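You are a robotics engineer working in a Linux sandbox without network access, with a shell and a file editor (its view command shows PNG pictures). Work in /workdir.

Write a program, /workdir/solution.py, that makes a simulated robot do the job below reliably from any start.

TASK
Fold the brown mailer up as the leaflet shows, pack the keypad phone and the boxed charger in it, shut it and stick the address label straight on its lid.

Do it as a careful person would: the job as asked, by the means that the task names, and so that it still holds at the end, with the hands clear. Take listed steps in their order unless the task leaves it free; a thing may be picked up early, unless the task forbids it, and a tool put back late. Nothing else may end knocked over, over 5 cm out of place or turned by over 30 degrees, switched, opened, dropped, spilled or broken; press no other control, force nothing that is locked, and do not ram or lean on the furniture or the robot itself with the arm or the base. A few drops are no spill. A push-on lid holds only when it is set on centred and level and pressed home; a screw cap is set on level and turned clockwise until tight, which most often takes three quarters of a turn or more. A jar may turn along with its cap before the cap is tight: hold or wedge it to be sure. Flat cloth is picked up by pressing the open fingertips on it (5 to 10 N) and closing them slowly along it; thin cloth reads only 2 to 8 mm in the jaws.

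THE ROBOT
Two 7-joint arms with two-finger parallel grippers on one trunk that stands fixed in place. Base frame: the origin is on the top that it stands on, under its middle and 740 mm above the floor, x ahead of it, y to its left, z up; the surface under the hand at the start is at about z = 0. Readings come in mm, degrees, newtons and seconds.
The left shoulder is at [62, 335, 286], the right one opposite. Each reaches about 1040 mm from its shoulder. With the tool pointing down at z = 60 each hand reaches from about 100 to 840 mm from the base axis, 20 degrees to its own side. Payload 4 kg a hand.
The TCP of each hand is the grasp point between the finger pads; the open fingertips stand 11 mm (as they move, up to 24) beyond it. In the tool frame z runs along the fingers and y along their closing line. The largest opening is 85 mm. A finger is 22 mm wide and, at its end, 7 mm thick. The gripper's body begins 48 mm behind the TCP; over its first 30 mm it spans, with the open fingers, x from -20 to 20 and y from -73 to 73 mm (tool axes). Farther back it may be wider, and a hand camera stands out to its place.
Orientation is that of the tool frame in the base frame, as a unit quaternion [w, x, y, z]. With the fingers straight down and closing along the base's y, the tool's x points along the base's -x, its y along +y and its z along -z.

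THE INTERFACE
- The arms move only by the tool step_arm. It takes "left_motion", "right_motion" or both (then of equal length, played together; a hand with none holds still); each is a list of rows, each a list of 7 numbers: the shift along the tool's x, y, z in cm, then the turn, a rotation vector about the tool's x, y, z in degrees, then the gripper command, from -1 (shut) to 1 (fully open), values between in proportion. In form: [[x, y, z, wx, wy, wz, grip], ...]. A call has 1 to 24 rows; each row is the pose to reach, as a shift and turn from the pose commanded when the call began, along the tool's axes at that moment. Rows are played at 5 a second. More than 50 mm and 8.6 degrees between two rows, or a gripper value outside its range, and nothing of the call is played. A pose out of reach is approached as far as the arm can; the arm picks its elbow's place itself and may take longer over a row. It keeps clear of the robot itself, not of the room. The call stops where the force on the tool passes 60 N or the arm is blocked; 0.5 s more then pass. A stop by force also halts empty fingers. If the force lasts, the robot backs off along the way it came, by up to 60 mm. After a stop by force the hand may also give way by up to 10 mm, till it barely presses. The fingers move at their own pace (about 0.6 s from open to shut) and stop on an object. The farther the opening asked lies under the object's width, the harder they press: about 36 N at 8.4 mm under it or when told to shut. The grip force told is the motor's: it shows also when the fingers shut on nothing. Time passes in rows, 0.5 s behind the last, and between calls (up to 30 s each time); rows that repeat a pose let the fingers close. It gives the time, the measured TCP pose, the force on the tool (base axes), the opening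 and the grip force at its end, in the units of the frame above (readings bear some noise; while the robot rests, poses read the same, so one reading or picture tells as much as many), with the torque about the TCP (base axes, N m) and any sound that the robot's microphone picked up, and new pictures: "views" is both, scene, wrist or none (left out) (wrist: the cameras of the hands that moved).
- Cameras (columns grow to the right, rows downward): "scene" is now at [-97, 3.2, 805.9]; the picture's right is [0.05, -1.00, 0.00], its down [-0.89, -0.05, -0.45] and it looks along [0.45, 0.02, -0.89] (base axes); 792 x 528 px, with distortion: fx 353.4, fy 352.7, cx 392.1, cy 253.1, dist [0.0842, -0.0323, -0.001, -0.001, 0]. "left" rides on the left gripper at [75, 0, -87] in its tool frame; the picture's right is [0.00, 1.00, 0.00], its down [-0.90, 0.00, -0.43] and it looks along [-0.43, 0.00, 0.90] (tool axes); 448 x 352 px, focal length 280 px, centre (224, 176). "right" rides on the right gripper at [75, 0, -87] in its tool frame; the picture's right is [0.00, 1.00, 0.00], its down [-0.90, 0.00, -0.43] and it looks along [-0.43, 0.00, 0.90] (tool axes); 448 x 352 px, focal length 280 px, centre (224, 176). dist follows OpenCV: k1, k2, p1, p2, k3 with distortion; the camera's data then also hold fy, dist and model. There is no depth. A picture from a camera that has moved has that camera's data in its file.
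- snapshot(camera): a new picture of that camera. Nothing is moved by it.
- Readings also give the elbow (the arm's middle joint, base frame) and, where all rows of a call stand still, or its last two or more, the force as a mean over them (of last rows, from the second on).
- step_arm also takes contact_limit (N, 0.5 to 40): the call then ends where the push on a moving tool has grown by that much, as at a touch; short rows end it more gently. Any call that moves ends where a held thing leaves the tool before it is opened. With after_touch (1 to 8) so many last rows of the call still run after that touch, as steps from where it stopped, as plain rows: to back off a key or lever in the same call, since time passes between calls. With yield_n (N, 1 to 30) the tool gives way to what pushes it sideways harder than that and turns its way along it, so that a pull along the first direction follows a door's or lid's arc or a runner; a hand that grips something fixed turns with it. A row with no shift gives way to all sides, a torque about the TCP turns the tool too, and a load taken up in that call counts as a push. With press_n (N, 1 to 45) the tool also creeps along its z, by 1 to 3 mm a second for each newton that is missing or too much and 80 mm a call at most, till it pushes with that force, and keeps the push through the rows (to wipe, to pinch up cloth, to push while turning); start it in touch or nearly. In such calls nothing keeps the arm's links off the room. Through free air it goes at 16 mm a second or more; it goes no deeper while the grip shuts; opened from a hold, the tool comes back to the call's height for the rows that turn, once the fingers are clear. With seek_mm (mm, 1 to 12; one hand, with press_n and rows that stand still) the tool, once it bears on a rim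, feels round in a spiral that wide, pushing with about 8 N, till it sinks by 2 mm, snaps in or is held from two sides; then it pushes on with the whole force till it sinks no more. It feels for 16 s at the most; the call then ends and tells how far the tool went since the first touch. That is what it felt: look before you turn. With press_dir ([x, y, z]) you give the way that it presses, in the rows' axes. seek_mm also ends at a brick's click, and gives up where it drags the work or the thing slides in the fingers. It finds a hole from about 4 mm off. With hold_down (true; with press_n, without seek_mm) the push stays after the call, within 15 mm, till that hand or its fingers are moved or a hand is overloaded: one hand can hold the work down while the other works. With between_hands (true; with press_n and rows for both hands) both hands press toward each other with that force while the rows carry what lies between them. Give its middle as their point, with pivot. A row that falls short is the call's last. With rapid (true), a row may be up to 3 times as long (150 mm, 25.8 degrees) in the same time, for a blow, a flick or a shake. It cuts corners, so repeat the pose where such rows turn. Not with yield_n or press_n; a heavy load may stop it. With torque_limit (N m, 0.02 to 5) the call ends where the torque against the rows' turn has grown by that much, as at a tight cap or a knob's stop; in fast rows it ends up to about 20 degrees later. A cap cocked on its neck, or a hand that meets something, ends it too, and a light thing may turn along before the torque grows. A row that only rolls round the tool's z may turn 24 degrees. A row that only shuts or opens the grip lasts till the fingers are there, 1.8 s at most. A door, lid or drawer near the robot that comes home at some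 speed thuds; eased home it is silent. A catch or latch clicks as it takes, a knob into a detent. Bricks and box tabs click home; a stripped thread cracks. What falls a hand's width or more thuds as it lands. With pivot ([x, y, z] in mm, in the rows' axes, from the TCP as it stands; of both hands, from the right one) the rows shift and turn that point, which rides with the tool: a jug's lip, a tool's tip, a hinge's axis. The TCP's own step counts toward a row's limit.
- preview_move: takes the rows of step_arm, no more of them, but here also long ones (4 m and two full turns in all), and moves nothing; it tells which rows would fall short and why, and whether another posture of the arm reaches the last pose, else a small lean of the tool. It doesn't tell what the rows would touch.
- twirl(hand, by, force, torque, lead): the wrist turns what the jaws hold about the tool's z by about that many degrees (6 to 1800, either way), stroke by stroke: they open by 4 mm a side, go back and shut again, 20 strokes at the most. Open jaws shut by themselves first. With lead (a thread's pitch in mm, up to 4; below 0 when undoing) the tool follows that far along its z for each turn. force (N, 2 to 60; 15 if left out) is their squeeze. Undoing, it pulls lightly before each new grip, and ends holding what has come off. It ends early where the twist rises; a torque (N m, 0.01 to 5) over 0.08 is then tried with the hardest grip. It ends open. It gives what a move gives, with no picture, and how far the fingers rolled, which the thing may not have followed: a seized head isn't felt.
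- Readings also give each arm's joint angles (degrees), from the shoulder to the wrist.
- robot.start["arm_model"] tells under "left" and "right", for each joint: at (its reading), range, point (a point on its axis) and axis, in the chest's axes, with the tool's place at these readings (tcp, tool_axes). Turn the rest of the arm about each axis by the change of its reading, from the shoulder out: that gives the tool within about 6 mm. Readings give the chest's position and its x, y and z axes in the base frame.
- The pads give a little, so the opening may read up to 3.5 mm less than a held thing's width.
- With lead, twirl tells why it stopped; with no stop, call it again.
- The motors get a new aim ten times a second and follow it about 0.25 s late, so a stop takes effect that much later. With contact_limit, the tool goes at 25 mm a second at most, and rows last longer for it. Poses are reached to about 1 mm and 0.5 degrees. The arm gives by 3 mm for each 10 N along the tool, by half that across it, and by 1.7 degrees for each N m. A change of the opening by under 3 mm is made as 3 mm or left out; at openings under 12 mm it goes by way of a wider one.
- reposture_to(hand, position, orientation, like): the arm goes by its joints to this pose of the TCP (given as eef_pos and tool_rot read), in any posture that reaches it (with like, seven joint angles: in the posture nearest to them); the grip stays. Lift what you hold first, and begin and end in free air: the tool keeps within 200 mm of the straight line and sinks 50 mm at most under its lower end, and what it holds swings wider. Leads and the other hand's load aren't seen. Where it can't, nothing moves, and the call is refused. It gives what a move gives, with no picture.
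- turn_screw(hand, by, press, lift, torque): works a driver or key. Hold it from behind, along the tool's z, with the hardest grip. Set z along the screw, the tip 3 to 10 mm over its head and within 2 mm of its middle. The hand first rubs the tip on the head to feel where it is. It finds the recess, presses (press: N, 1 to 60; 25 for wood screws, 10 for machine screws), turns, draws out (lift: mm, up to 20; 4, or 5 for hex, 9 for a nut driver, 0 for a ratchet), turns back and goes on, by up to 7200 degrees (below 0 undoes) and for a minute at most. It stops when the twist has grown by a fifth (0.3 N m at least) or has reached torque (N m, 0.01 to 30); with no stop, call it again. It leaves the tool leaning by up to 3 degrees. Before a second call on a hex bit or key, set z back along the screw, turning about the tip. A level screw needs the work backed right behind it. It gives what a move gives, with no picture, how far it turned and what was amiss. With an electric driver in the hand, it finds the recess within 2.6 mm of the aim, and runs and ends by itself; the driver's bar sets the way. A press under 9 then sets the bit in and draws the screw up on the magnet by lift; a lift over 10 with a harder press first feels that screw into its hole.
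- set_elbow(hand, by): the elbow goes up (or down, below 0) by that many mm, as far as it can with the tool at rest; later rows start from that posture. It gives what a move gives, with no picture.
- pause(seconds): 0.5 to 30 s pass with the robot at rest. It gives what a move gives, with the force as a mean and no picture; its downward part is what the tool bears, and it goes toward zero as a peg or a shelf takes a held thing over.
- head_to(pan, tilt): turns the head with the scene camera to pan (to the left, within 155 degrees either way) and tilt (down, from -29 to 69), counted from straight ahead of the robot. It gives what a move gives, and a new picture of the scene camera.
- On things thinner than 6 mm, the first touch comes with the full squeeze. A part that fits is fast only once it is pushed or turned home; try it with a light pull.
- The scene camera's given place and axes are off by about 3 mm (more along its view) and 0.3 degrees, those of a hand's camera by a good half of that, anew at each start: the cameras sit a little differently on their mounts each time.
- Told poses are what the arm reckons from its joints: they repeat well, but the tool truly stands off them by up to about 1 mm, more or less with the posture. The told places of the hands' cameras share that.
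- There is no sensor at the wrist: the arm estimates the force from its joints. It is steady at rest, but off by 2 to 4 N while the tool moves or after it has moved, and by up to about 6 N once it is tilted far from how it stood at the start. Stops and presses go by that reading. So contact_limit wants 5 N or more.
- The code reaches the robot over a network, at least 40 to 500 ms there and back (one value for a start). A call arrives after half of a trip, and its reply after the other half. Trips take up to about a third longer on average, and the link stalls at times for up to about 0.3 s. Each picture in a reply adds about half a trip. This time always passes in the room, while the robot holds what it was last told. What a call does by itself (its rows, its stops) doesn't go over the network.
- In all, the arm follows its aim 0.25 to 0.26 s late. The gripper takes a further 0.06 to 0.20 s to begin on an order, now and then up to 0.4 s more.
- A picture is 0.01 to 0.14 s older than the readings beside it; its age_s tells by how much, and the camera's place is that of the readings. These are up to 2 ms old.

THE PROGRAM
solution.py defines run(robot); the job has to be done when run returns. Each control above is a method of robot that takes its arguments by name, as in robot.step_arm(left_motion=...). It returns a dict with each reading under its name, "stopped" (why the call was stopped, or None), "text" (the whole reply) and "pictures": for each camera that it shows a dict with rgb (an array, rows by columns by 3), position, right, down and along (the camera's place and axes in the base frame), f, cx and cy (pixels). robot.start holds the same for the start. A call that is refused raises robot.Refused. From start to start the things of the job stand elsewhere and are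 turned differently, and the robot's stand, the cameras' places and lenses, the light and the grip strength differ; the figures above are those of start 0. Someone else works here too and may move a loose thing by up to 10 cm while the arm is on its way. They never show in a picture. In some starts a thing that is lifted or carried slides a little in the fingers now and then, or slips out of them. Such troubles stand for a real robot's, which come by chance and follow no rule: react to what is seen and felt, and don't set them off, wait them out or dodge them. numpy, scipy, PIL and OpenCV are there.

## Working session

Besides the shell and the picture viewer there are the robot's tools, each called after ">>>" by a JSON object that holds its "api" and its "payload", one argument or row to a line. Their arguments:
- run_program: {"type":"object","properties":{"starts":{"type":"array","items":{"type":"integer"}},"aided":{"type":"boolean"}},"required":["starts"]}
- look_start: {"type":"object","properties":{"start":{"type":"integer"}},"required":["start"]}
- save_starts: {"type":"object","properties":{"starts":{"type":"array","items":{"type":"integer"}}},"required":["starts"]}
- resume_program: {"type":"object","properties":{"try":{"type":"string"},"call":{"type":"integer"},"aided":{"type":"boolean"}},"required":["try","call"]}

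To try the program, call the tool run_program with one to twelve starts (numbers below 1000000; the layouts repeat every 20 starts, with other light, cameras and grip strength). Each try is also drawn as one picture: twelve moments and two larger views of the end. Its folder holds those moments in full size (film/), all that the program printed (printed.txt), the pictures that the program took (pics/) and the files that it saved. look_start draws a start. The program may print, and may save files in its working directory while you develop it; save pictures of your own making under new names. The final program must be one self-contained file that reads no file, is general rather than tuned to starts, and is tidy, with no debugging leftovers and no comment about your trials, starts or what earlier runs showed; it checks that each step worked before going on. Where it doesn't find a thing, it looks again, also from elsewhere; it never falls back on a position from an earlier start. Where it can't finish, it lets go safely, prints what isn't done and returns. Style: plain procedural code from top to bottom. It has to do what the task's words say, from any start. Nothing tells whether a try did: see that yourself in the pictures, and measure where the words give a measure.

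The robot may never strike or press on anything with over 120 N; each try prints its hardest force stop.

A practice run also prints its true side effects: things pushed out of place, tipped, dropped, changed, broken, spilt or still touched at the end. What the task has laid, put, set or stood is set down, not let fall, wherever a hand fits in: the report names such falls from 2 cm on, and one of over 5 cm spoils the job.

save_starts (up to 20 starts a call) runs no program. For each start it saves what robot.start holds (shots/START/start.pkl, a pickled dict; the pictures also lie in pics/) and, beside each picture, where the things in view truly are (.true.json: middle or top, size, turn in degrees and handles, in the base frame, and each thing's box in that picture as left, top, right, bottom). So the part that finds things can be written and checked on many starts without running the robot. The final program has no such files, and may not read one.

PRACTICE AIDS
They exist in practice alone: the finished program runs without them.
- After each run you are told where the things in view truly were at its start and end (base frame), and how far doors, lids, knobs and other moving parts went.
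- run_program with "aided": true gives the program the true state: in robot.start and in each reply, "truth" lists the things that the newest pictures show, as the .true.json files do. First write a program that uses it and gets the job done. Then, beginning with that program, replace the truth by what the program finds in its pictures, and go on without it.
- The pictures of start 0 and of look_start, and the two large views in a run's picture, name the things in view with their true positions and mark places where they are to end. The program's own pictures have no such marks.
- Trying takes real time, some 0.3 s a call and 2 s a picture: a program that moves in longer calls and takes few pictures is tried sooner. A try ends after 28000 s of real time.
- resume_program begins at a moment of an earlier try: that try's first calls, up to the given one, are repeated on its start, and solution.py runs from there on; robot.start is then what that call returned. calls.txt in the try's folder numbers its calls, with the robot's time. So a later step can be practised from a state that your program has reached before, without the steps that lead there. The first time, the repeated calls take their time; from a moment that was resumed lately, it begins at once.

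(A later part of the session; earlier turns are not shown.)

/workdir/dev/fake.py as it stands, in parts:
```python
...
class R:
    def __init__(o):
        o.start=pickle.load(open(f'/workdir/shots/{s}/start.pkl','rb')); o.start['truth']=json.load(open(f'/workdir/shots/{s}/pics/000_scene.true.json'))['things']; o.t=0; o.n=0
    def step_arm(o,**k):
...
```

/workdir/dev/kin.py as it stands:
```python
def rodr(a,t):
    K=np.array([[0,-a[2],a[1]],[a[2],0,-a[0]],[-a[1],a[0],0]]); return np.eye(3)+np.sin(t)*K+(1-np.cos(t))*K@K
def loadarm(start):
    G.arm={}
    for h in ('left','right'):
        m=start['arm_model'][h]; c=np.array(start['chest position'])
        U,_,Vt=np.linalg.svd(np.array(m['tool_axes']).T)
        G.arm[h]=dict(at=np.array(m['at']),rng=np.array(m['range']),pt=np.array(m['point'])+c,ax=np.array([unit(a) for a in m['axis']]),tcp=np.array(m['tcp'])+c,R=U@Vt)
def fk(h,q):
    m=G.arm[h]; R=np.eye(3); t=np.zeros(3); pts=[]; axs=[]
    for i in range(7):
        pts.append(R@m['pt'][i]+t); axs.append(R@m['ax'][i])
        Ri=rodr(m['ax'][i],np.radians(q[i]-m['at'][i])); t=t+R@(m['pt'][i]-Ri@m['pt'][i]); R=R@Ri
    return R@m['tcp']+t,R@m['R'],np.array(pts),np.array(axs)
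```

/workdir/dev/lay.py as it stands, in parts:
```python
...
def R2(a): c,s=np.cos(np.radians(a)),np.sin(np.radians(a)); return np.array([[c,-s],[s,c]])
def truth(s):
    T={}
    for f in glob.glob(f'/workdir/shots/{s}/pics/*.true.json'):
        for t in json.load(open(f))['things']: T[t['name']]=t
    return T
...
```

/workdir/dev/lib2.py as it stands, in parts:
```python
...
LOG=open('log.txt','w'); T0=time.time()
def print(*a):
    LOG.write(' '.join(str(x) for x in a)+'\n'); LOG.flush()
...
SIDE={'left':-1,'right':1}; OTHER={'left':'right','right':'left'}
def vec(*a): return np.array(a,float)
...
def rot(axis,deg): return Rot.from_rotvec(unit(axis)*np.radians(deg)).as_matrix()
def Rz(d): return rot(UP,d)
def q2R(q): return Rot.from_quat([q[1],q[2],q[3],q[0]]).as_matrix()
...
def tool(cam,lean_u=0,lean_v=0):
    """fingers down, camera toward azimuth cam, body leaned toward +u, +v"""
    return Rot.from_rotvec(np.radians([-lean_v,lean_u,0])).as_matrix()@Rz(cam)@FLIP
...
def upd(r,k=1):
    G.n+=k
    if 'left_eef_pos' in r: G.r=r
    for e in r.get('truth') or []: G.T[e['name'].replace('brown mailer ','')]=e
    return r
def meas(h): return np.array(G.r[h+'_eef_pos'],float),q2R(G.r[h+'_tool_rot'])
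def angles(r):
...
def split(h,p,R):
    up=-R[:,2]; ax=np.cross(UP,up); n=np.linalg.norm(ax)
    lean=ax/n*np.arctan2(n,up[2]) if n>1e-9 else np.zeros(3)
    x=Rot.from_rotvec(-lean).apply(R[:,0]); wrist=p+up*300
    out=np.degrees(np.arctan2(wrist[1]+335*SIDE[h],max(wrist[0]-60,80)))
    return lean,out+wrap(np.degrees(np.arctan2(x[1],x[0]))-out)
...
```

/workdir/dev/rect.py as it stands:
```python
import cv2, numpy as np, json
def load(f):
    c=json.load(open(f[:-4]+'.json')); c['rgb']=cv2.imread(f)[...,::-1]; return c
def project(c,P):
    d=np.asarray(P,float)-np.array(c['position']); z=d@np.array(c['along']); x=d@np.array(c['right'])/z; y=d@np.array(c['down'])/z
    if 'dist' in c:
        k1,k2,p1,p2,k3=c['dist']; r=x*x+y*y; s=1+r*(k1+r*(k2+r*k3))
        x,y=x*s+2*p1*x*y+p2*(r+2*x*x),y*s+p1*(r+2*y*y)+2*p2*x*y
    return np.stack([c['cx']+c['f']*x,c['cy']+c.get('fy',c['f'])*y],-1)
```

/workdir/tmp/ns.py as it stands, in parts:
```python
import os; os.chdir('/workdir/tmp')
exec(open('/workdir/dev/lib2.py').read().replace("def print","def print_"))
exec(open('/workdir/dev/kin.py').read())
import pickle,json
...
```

View /workdir/tmp/a.png

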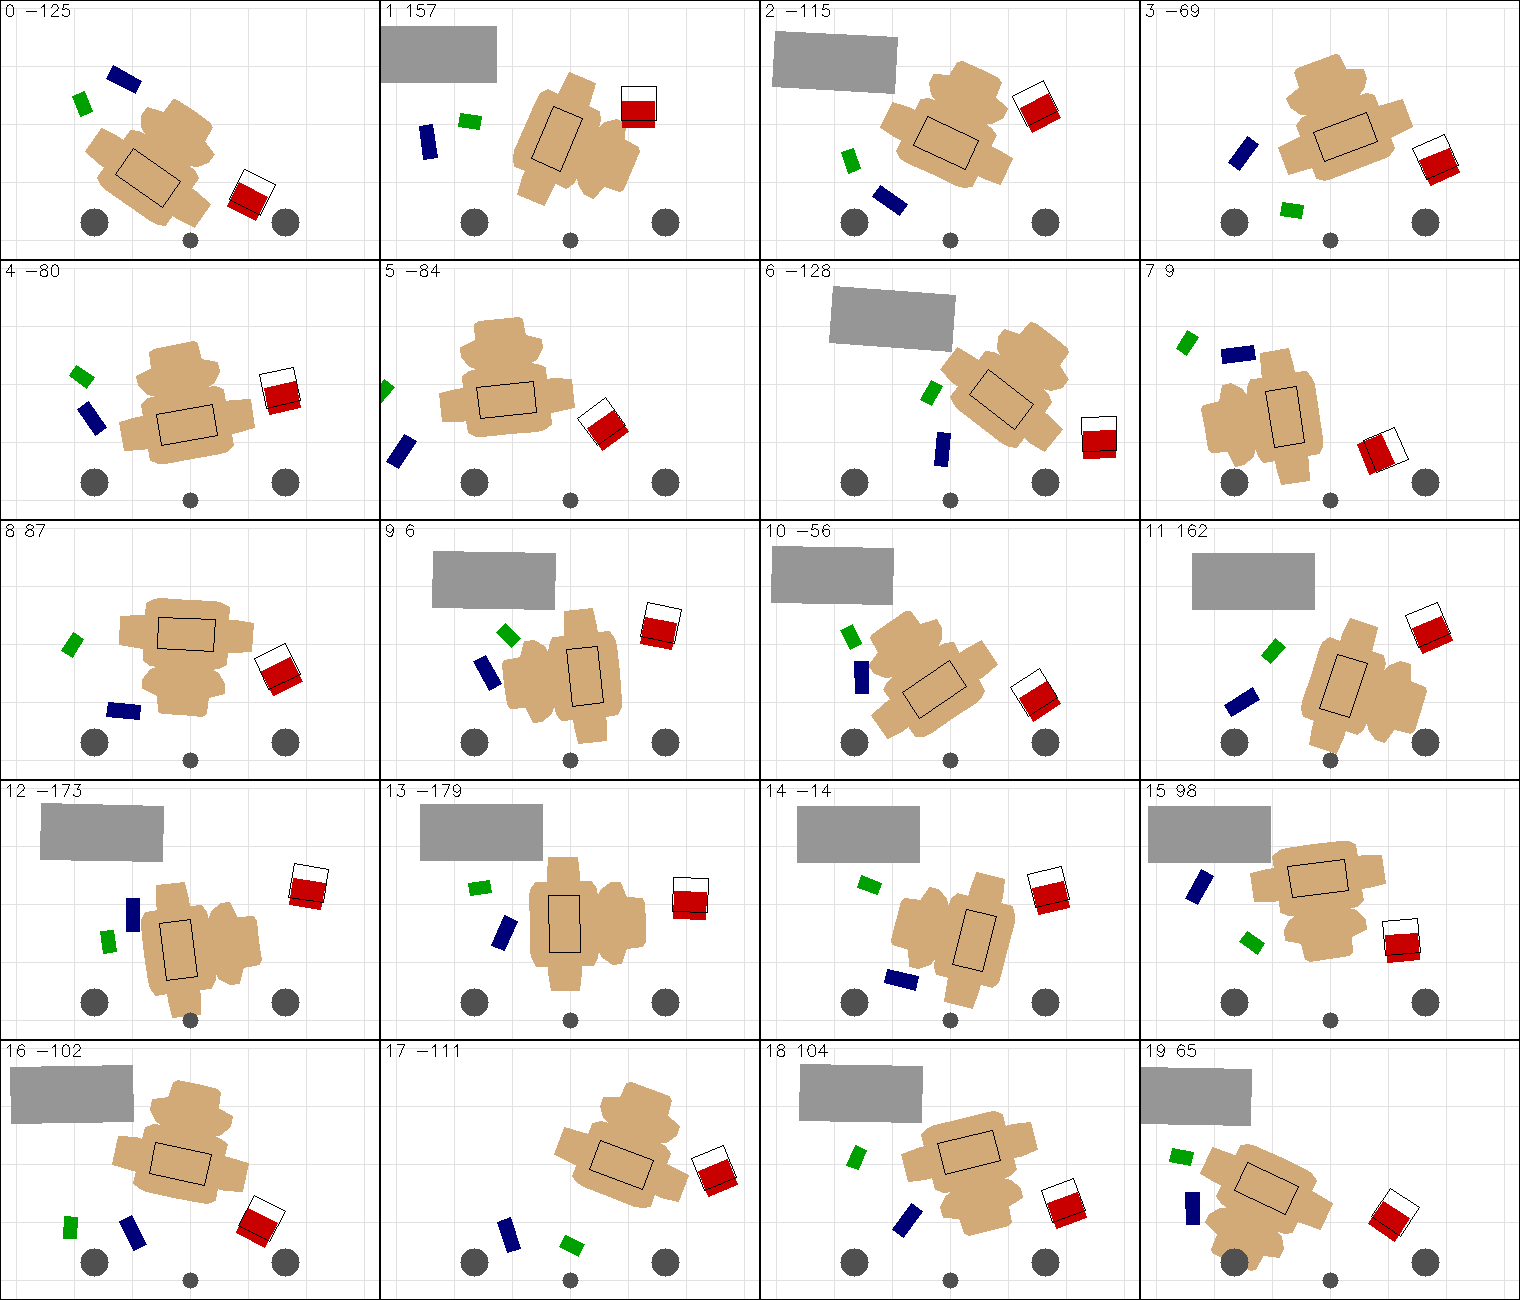

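```bash
cd /workdir && python3 -c "
import cv2,numpy as np
ims=[cv2.imread(f'shots/{s}/pics/000_scene.png') for s in (19,11,7,1)]
cv2.imwrite('tmp/a.png',np.vstack([np.hstack(ims[:2]),np.hstack(ims[2:])]))"
```

```text
(no output)
```

View /workdir/tmp/a.png

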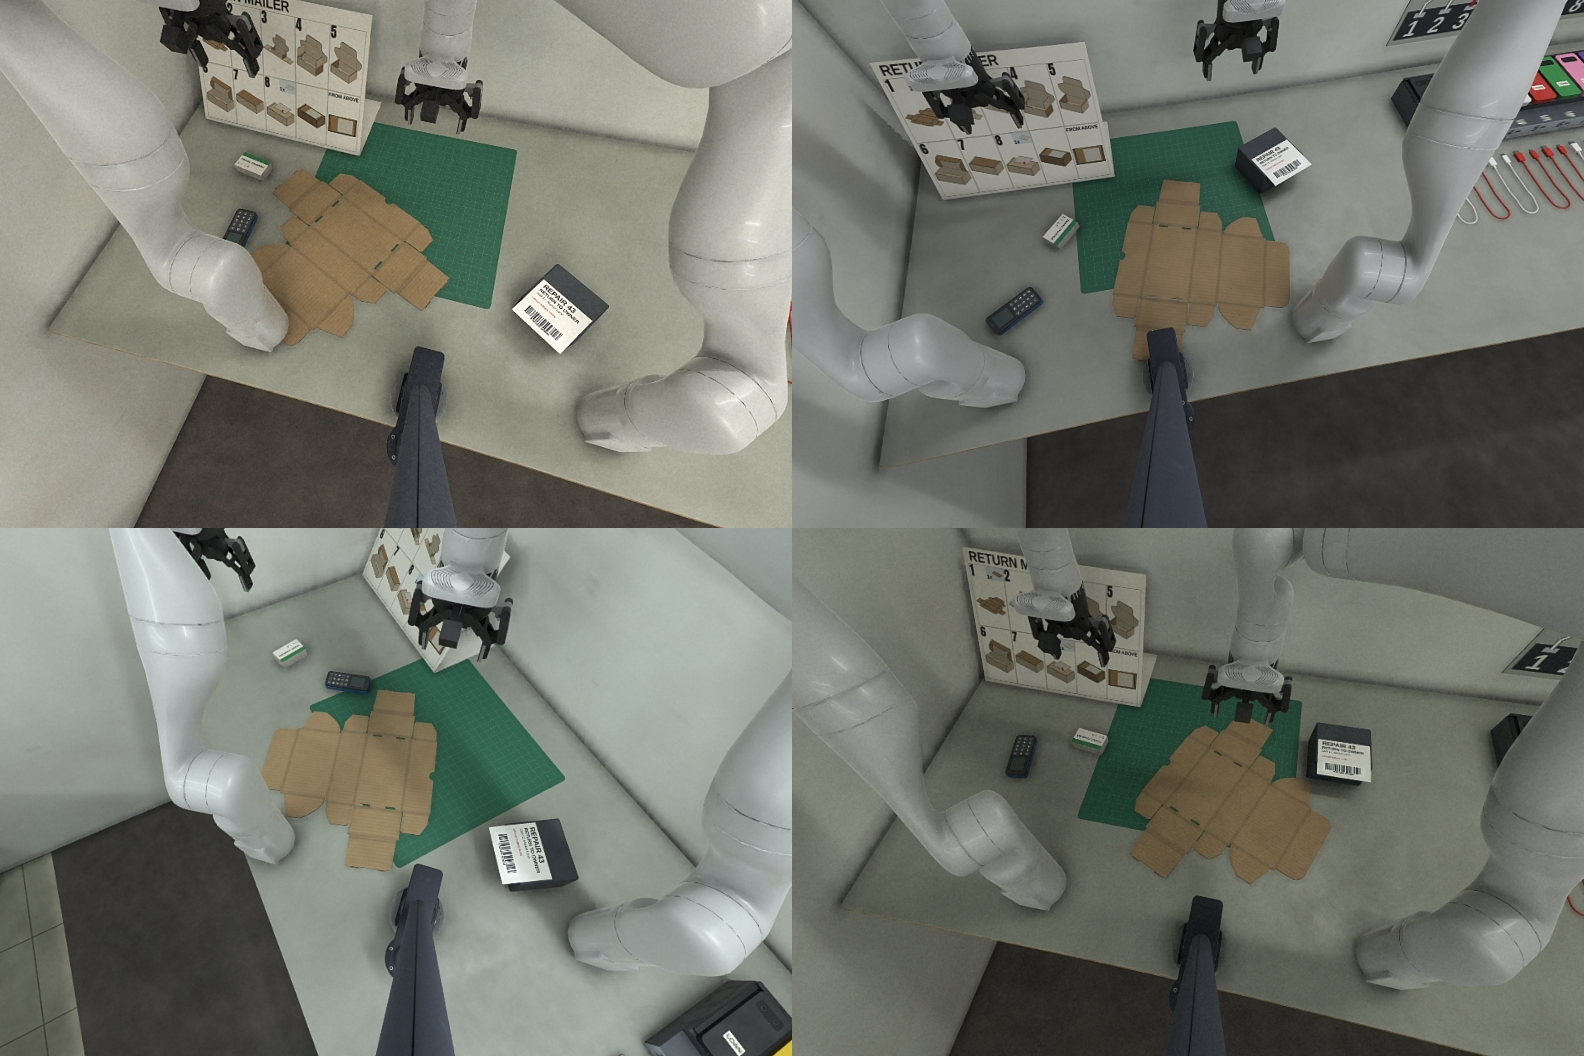

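```bash
cd /workdir && cat > tmp/r.py <<'EOF'
import sys; sys.path.insert(0,'/workdir/dev')
from rect import *
ims=[]
X,Y=np.meshgrid(np.arange(900,-200,-4.),np.arange(800,-750,-4.),indexing='ij')
for s in range(20):
    c=load(f'/workdir/shots/{s}/pics/000_scene.png')
    uv=project(c,np.stack([X,Y,0*X],-1)).astype(np.float32)
    im=cv2.remap(np.ascontiguousarray(c['rgb'][...,::-1]),uv[...,0],uv[...,1],cv2.INTER_LINEAR)
    im=cv2.convertScaleAbs(im,alpha=210/np.percentile(im,95))
    for g in range(-600,801,200):
        for k in range(-600,801,200): cv2.circle(im,((800-k)//4,(900-g)//4),1,(0,0,255),-1)
    cv2.putText(im,str(s),(4,16),0,.6,(0,255,255),2); ims.append(im)
cv2.imwrite('/workdir/tmp/a.png',np.vstack([np.hstack(ims[i:i+4]) for i in range(0,20,4)]))
EOF
python3 tmp/r.py
```

```text
(no output)
```

View /workdir/tmp/a.png

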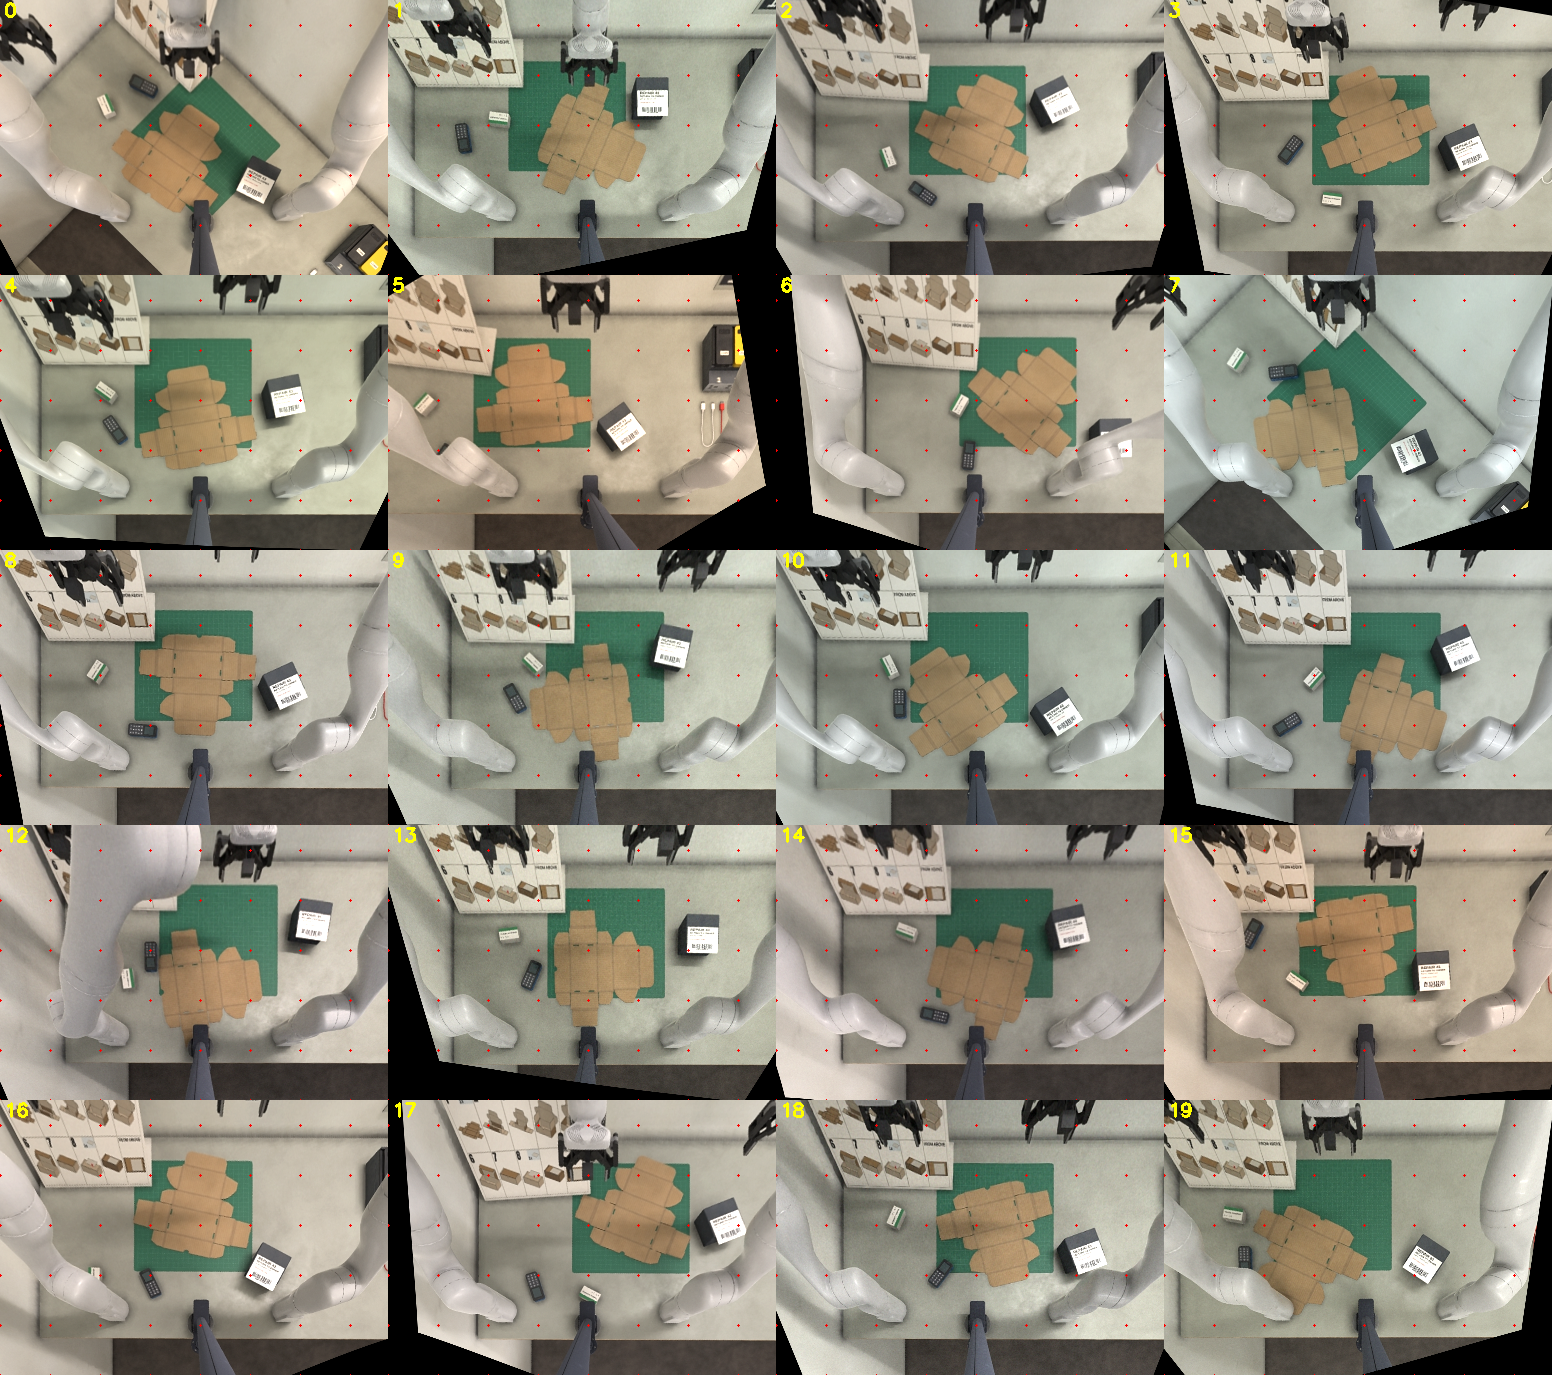

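```bash
cd /workdir && cat > tmp/m.py <<'EOF'
import sys; sys.path.insert(0,'/workdir/dev')
from rect import *
from lay import truth,R2
def top(c,X,Y,z=0):
    uv=project(c,np.stack([X,Y,0*X+z],-1)).astype(np.float32)
    return cv2.remap(np.ascontiguousarray(c['rgb']),uv[...,0],uv[...,1],cv2.INTER_LINEAR).astype(np.float32)
ims=[];acc=[]
for s in range(20):
    c=load(f'/workdir/shots/{s}/pics/000_scene.png')
    X,Y=np.meshgrid(np.arange(0,800,4.),np.arange(-560,560,4.),indexing='ij')
    im=top(c,X,Y); im/=np.median(im.reshape(-1,3),0)
    g=((im[...,1]>1.45*im[...,0])&(im[...,1]>.15)).astype(np.uint8); g=cv2.morphologyEx(g,cv2.MORPH_OPEN,np.ones((3,3)))
    tb=(np.ptp(im,axis=2)<.18*im.max(2))&(im.min(2)>.6)
    sc=g*1.-.3*tb; best=None
    for a in np.arange(-60,60,1.):
        k=np.zeros((171,171),np.float32)
        P=np.array([[-1,-1],[1,-1],[1,1],[-1,1]])*[220,230]@R2(a).T/4+85
        cv2.fillPoly(k,[np.int32(P[:,::-1]*16)],1,shift=4)
        r=cv2.filter2D(sc.astype(np.float32),-1,k,borderType=cv2.BORDER_CONSTANT); i=np.unravel_index(r.argmax(),r.shape)
        if best is None or r[i]>best[0]: best=(r[i],a,X[i],Y[i])
    _,a,x,y=best; T=truth(s); o=np.array([x,y])
    f=lambda n:(np.round((np.array(T[n]['centre'][:2])-o)@R2(a)),round(T[n]['yaw']-a)) if n in T else None
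    print(s,a,x,y,'robot',np.round(-o@R2(a)),'leaf',f('leaflet'),'label',f('address label'),'ph',f('keypad phone'),'ch',f('boxed charger'))
    A,B=np.meshgrid(np.arange(500,-560,-2.),np.arange(760,-760,-2.),indexing='ij'); P=np.stack([A,B],-1)@R2(a).T+o
    t=top(c,P[...,0],P[...,1]); acc.append(t/np.percentile(t,90)*200)
m=np.median(acc,0)[...,::-1].clip(0,255).astype(np.uint8).copy()
for g in range(-700,701,100):
    for k in range(-700,701,100): cv2.circle(m,((760-k)//2,(500-g)//2),2 if g or k else 5,(0,0,255),-1)
cv2.imwrite('/workdir/tmp/a.png',cv2.resize(m,None,fx=1.5,fy=1.5))
EOF
python3 tmp/m.py | sed 's/array//g;s/np.float64//g'
```

```text
0 -45.0 324.0 0.0 robot [-229. -229.] leaf None label (([   4., -276.]), -72) ph (([  2., 322.]), -73) ch (([-159.,  366.]), -112)
1 -1.0 436.0 84.0 robot [-434.  -92.] leaf (([198., 385.]), -89) label (([   3., -321.]), -89) ph (([-105.,  403.]), 9) ch (([-32., 260.]), 84)
2 -1.0 420.0 36.0 robot [-419.  -43.] leaf (([187., 363.]), -92) label (([  24., -348.]), -62) ph (([-288.,  166.]), -125) ch (([-152.,  302.]), 21)
3 0.0 384.0 -28.0 robot [-384.   28.] leaf None label (([-132., -350.]), -67) ph (([-85., 326.]), -37) ch (([-282.,  159.]), -97)
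4 0.0 428.0 28.0 robot [-428.  -28.] leaf None label (([ -77., -347.]), -78) ph (([-147.,  310.]), 35) ch (([ -3., 345.]), 54)
5 0.0 428.0 224.0 robot [-428. -224.] leaf None label (([-188., -355.]), -54) ph (([-261.,  357.]), 146) ch (([-53., 423.]), -42)
6 0.0 432.0 -168.0 robot [-432.  168.] leaf (([192., 366.]), -94) label (([-241., -347.]), -89) ph (([-258.,  194.]), 175) ch (([-63., 231.]), -30)
7 -45.0 400.0 68.0 robot [-235. -331.] leaf None label (([ -11., -331.]), -112) ph (([-105.,  247.]), 142) ch (([-199.,  401.]), 192)
8 0.0 440.0 24.0 robot [-440.  -24.] leaf None label (([-152., -341.]), -65) ph (([-271.,  205.]), 85) ch (([-44., 381.]), 147)
9 1.0 432.0 -68.0 robot [-431.   76.] leaf (([194., 326.]), -92) label (([  -0., -237.]), -103) ph (([-125.,  354.]), -152) ch (([  3., 280.]), 45)
10 0.0 432.0 24.0 robot [-432.  -24.] leaf (([203., 381.]), -91) label (([-230., -334.]), -57) ph (([-148.,  280.]), 1) ch (([ -8., 317.]), 26)
11 -1.0 432.0 -68.0 robot [-433.   60.] leaf (([179., 335.]), -89) label (([   5., -285.]), -66) ph (([-239.,  367.]), -57) ch (([-62., 263.]), 140)
12 0.0 440.0 -76.0 robot [-440.   76.] leaf (([205., 380.]), -91) label (([  -5., -328.]), -99) ph (([-78., 272.]), 0) ch (([-170.,  358.]), -172)
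13 0.0 428.0 -72.0 robot [-428.   72.] leaf (([217., 376.]), -90) label (([ -33., -342.]), -92) ph (([-129.,  298.]), 157) ch (([ 27., 383.]), -82)
14 0.0 428.0 -76.0 robot [-428.   76.] leaf (([213., 391.]), -90) label (([  -6., -273.]), -77) ph (([-290.,  243.]), -103) ch (([ 37., 354.]), 69)
15 0.0 440.0 24.0 robot [-440.  -24.] leaf (([201., 391.]), -90) label (([-191., -273.]), -86) ph (([ 17., 427.]), 151) ch (([-174.,  244.]), -125)
16 0.0 436.0 24.0 robot [-436.  -24.] leaf (([203., 382.]), -89) label (([-257., -254.]), -118) ph (([-275.,  173.]), -154) ch (([-256.,  388.]), -1)
17 0.0 432.0 -172.0 robot [-432.  172.] leaf None label (([ -80., -338.]), -68) ph (([-278.,  381.]), 18) ch (([-314.,  165.]), 63)
18 0.0 428.0 -76.0 robot [-428.   76.] leaf (([214., 384.]), -91) label (([-188., -328.]), -70) ph (([-223.,  222.]), 143) ch (([ -6., 397.]), 157)
19 1.0 440.0 124.0 robot [-442. -116.] leaf (([198., 357.]), -92) label (([-243., -324.]), -125) ph (([-187.,  352.]), 0) ch (([ -9., 388.]), -101)
```

View /workdir/tmp/a.png

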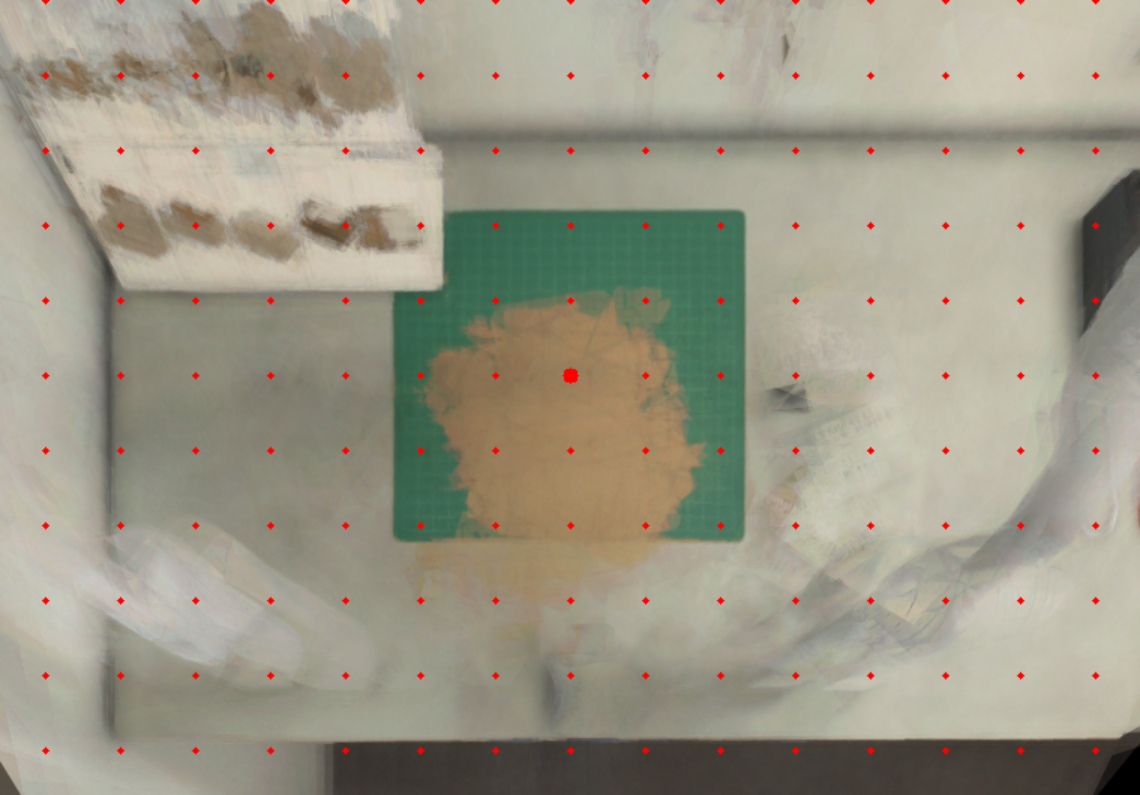

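```bash
cd /workdir && cat > tmp/q.py <<'EOF'
import os; os.chdir('/workdir/tmp')
exec(open('/workdir/dev/lib2.py').read().replace("def print","def print_"))
exec(open('/workdir/dev/kin.py').read())
import pickle
M=np.diag([1.,-1,1])
def ik(h,p,R):
    if h=='right': p,R=M@p,M@R@M
    d=p-R[:,2]*310-vec(60,330,286); L=np.linalg.norm(d); az=np.degrees(np.arctan2(d[1],d[0]))
    q4=np.degrees(np.arccos((L*L-421**2-314**2)/(2*421*314)))
    q2=np.degrees(np.arccos(d[2]/L)-np.arccos((421**2+L*L-314**2)/(2*421*L)))
    return np.r_[-az,q2,0,q4,Rot.from_matrix((Rz(az)@rot([0,1,0],q2+q4)).T@R@Rz(180)).as_euler('ZYZ',degrees=True)]
for s in range(20):
    st=pickle.load(open(f'/workdir/shots/{s}/start.pkl','rb')); loadarm(st); out=f'{s:2d}'
    for h in SIDE:
        p,R=np.array(st[h+'_eef_pos']),q2R(st[h+'_tool_rot']); R2=tool(10,20,-15); q=ik(h,p,R2); P=fk(h,q)
        out+=f" {h[0]} {p.round().astype(int)} {np.array(st[h+'_joint angles']).round().astype(int)} el {np.array(st[h+'_elbow']).round().astype(int)} e{np.linalg.norm(P[0]-p):.0f},{np.degrees(Rot.from_matrix(P[1].T@R2).magnitude()):.0f}"
    print(' '.join(out.split()))
EOF
python3 tmp/q.py
```

```text
0 l [432 455 256] [ 21 19 53 101 -16 68 -144] el [192 288 683] e1,0 r [376 26 270] [ 48 24 -1 82 0 73 131] el [ 181 -205 669] e1,0
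1 l [439 321 258] [-48 28 -71 100 28 72 150] el [182 478 661] e2,0 r [376 -1 244] [ 44 23 -2 89 1 68 133] el [ 182 -218 673] e1,0
2 l [457 294 294] [-42 29 -72 92 28 80 147] el [201 470 657] e1,0 r [452 -82 300] [ 18 24 -22 80 9 78 140] el [ 220 -284 672] e1,0
3 l [445 117 240] [ 10 24 -26 92 11 67 141] el [225 306 672] e1,0 r [ 519 -262 254] [-24 34 -54 85 28 76 148] el [ 265 -431 640] e1,0
4 l [375 268 318] [-55 29 -97 101 29 84 133] el [164 500 657] e2,0 r [ 448 -104 310] [ 9 23 -31 81 12 80 139] el [ 218 -311 676] e1,0
5 l [169 662 247] [ -47 10 29 108 -6 63 -101] el [107 390 700] e2,0 r [374 45 326] [ 51 25 2 71 -1 84 131] el [ 175 -197 668] e1,0/workdir/tmp/q.py:9: RuntimeWarning: invalid value encountered in arccos
  q4=np.degrees(np.arccos((L*L-421**2-314**2)/(2*421*314)))
/workdir/tmp/q.py:10: RuntimeWarning: invalid value encountered in arccos
  q2=np.degrees(np.arccos(d[2]/L)-np.arccos((421**2+L*L-314**2)/(2*421*L)))
numpy/linalg/_linalg.py:2431: RuntimeWarning: invalid value encountered in det
  r = _umath_linalg.det(a, signature=signature)
Traceback (most recent call last):
  File "/workdir/tmp/q.py", line 15, in <module>
    p,R=np.array(st[h+'_eef_pos']),q2R(st[h+'_tool_rot']); R2=tool(10,20,-15); q=ik(h,p,R2); P=fk(h,q)
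                                                                                 ~~^^^^^^^^
  File "/workdir/tmp/q.py", line 11, in ik
    return np.r_[-az,q2,0,q4,Rot.from_matrix((Rz(az)@rot([0,1,0],q2+q4)).T@R@Rz(180)).as_euler('ZYZ',degrees=True)]
                             ~~~~~~~~~~~~~~~^^^^^^^^^^^^^^^^^^^^^^^^^^^^^^^^^^^^^^^^^
  File "scipy/spatial/transform/_rotation.pyx", line 1159, in scipy.spatial.transform._rotation.Rotation.from_matrix
numpy.linalg.LinAlgError: SVD did not converge
```

```bash
cd /workdir && sed -i 's/L=np.linalg.norm(d);/L=min(730,np.linalg.norm(d)); d=unit(d)*L;/' tmp/q.py && python3 tmp/q.py | tail -14
```

```text
6 l [541 -46 320] [ 35 46 -10 35 7 99 139] el [310 161 579] e75,0 r [ 378 -390 330] [105 -42 67 102 38 96 140] el [ 142 -595 602] e1,0
7 l [503 558 238] [ -5 32 37 82 -19 73 -136] el [282 356 642] e2,0 r [372 58 332] [ 51 26 1 68 0 86 129] el [ 179 -190 664] e1,0
8 l [390 246 305] [-47 30 -91 100 30 82 131] el [190 485 655] e1,0 r [535 -93 276] [ 10 36 -32 68 18 81 140] el [ 300 -296 630] e1,0
9 l [437 145 271] [ 3 20 -31 92 11 71 143] el [202 328 682] e2,0 r [ 483 -250 260] [-24 28 -53 91 23 73 148] el [ 232 -415 660] e1,0
10 l [440 320 259] [-50 35 -82 100 36 77 141] el [204 517 635] e1,0 r [451 -90 310] [ 16 23 -23 79 9 80 141] el [ 215 -291 675] e1,0
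11 l [485 244 255] [-13 24 -35 91 14 70 155] el [220 374 673] e1,0 r [ 498 -220 298] [-23 32 -62 82 29 83 140] el [ 261 -424 644] e1,0
12 l [388 248 344] [-109 -42 -68 94 -39 101 -141] el [142 59 597] e1,0 r [ 447 -105 247] [ 9 25 -31 90 13 69 138] el [ 235 -308 668] e1,0
13 l [496 223 253] [-16 29 -46 88 21 72 147] el [248 391 658] e2,0 r [ 433 -152 319] [ -5 19 -42 86 13 80 142] el [ 193 -348 685] e1,0
14 l [428 168 336] [-13 19 -51 85 15 82 142] el [189 368 685] e2,0 r [ 462 -286 302] [-42 37 -84 90 37 87 137] el [ 237 -504 626] e1,0
15 l [495 385 253] [ 38 34 73 93 -33 78 -140] el [256 192 632] e1,0 r [454 -69 242] [ 19 27 -22 85 11 70 137] el [ 242 -274 661] e1,0
16 l [453 434 345] [ 27 17 58 86 -15 85 -149] el [181 278 686] e2,0 r [452 -83 339] [ 19 22 -20 74 8 85 141] el [ 211 -284 676] e1,0
17 l [376 -7 261] [ 52 23 8 86 -3 71 136] el [165 203 673] e2,0 r [ 419 -460 291] [ 14 13 43 98 -9 73 -149] el [ 158 -312 695] e1,0
18 l [497 220 235] [-15 29 -44 90 21 69 146] el [254 388 655] e1,0 r [ 427 -171 313] [ -9 18 -44 89 13 78 144] el [ 182 -358 688] e1,0
19 l [414 452 316] [ 5 10 29 95 -5 76 -155] el [134 329 700] e2,0 r [452 87 246] [ 46 39 -1 62 0 79 133] el [ 245 -143 614] e1,0
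```

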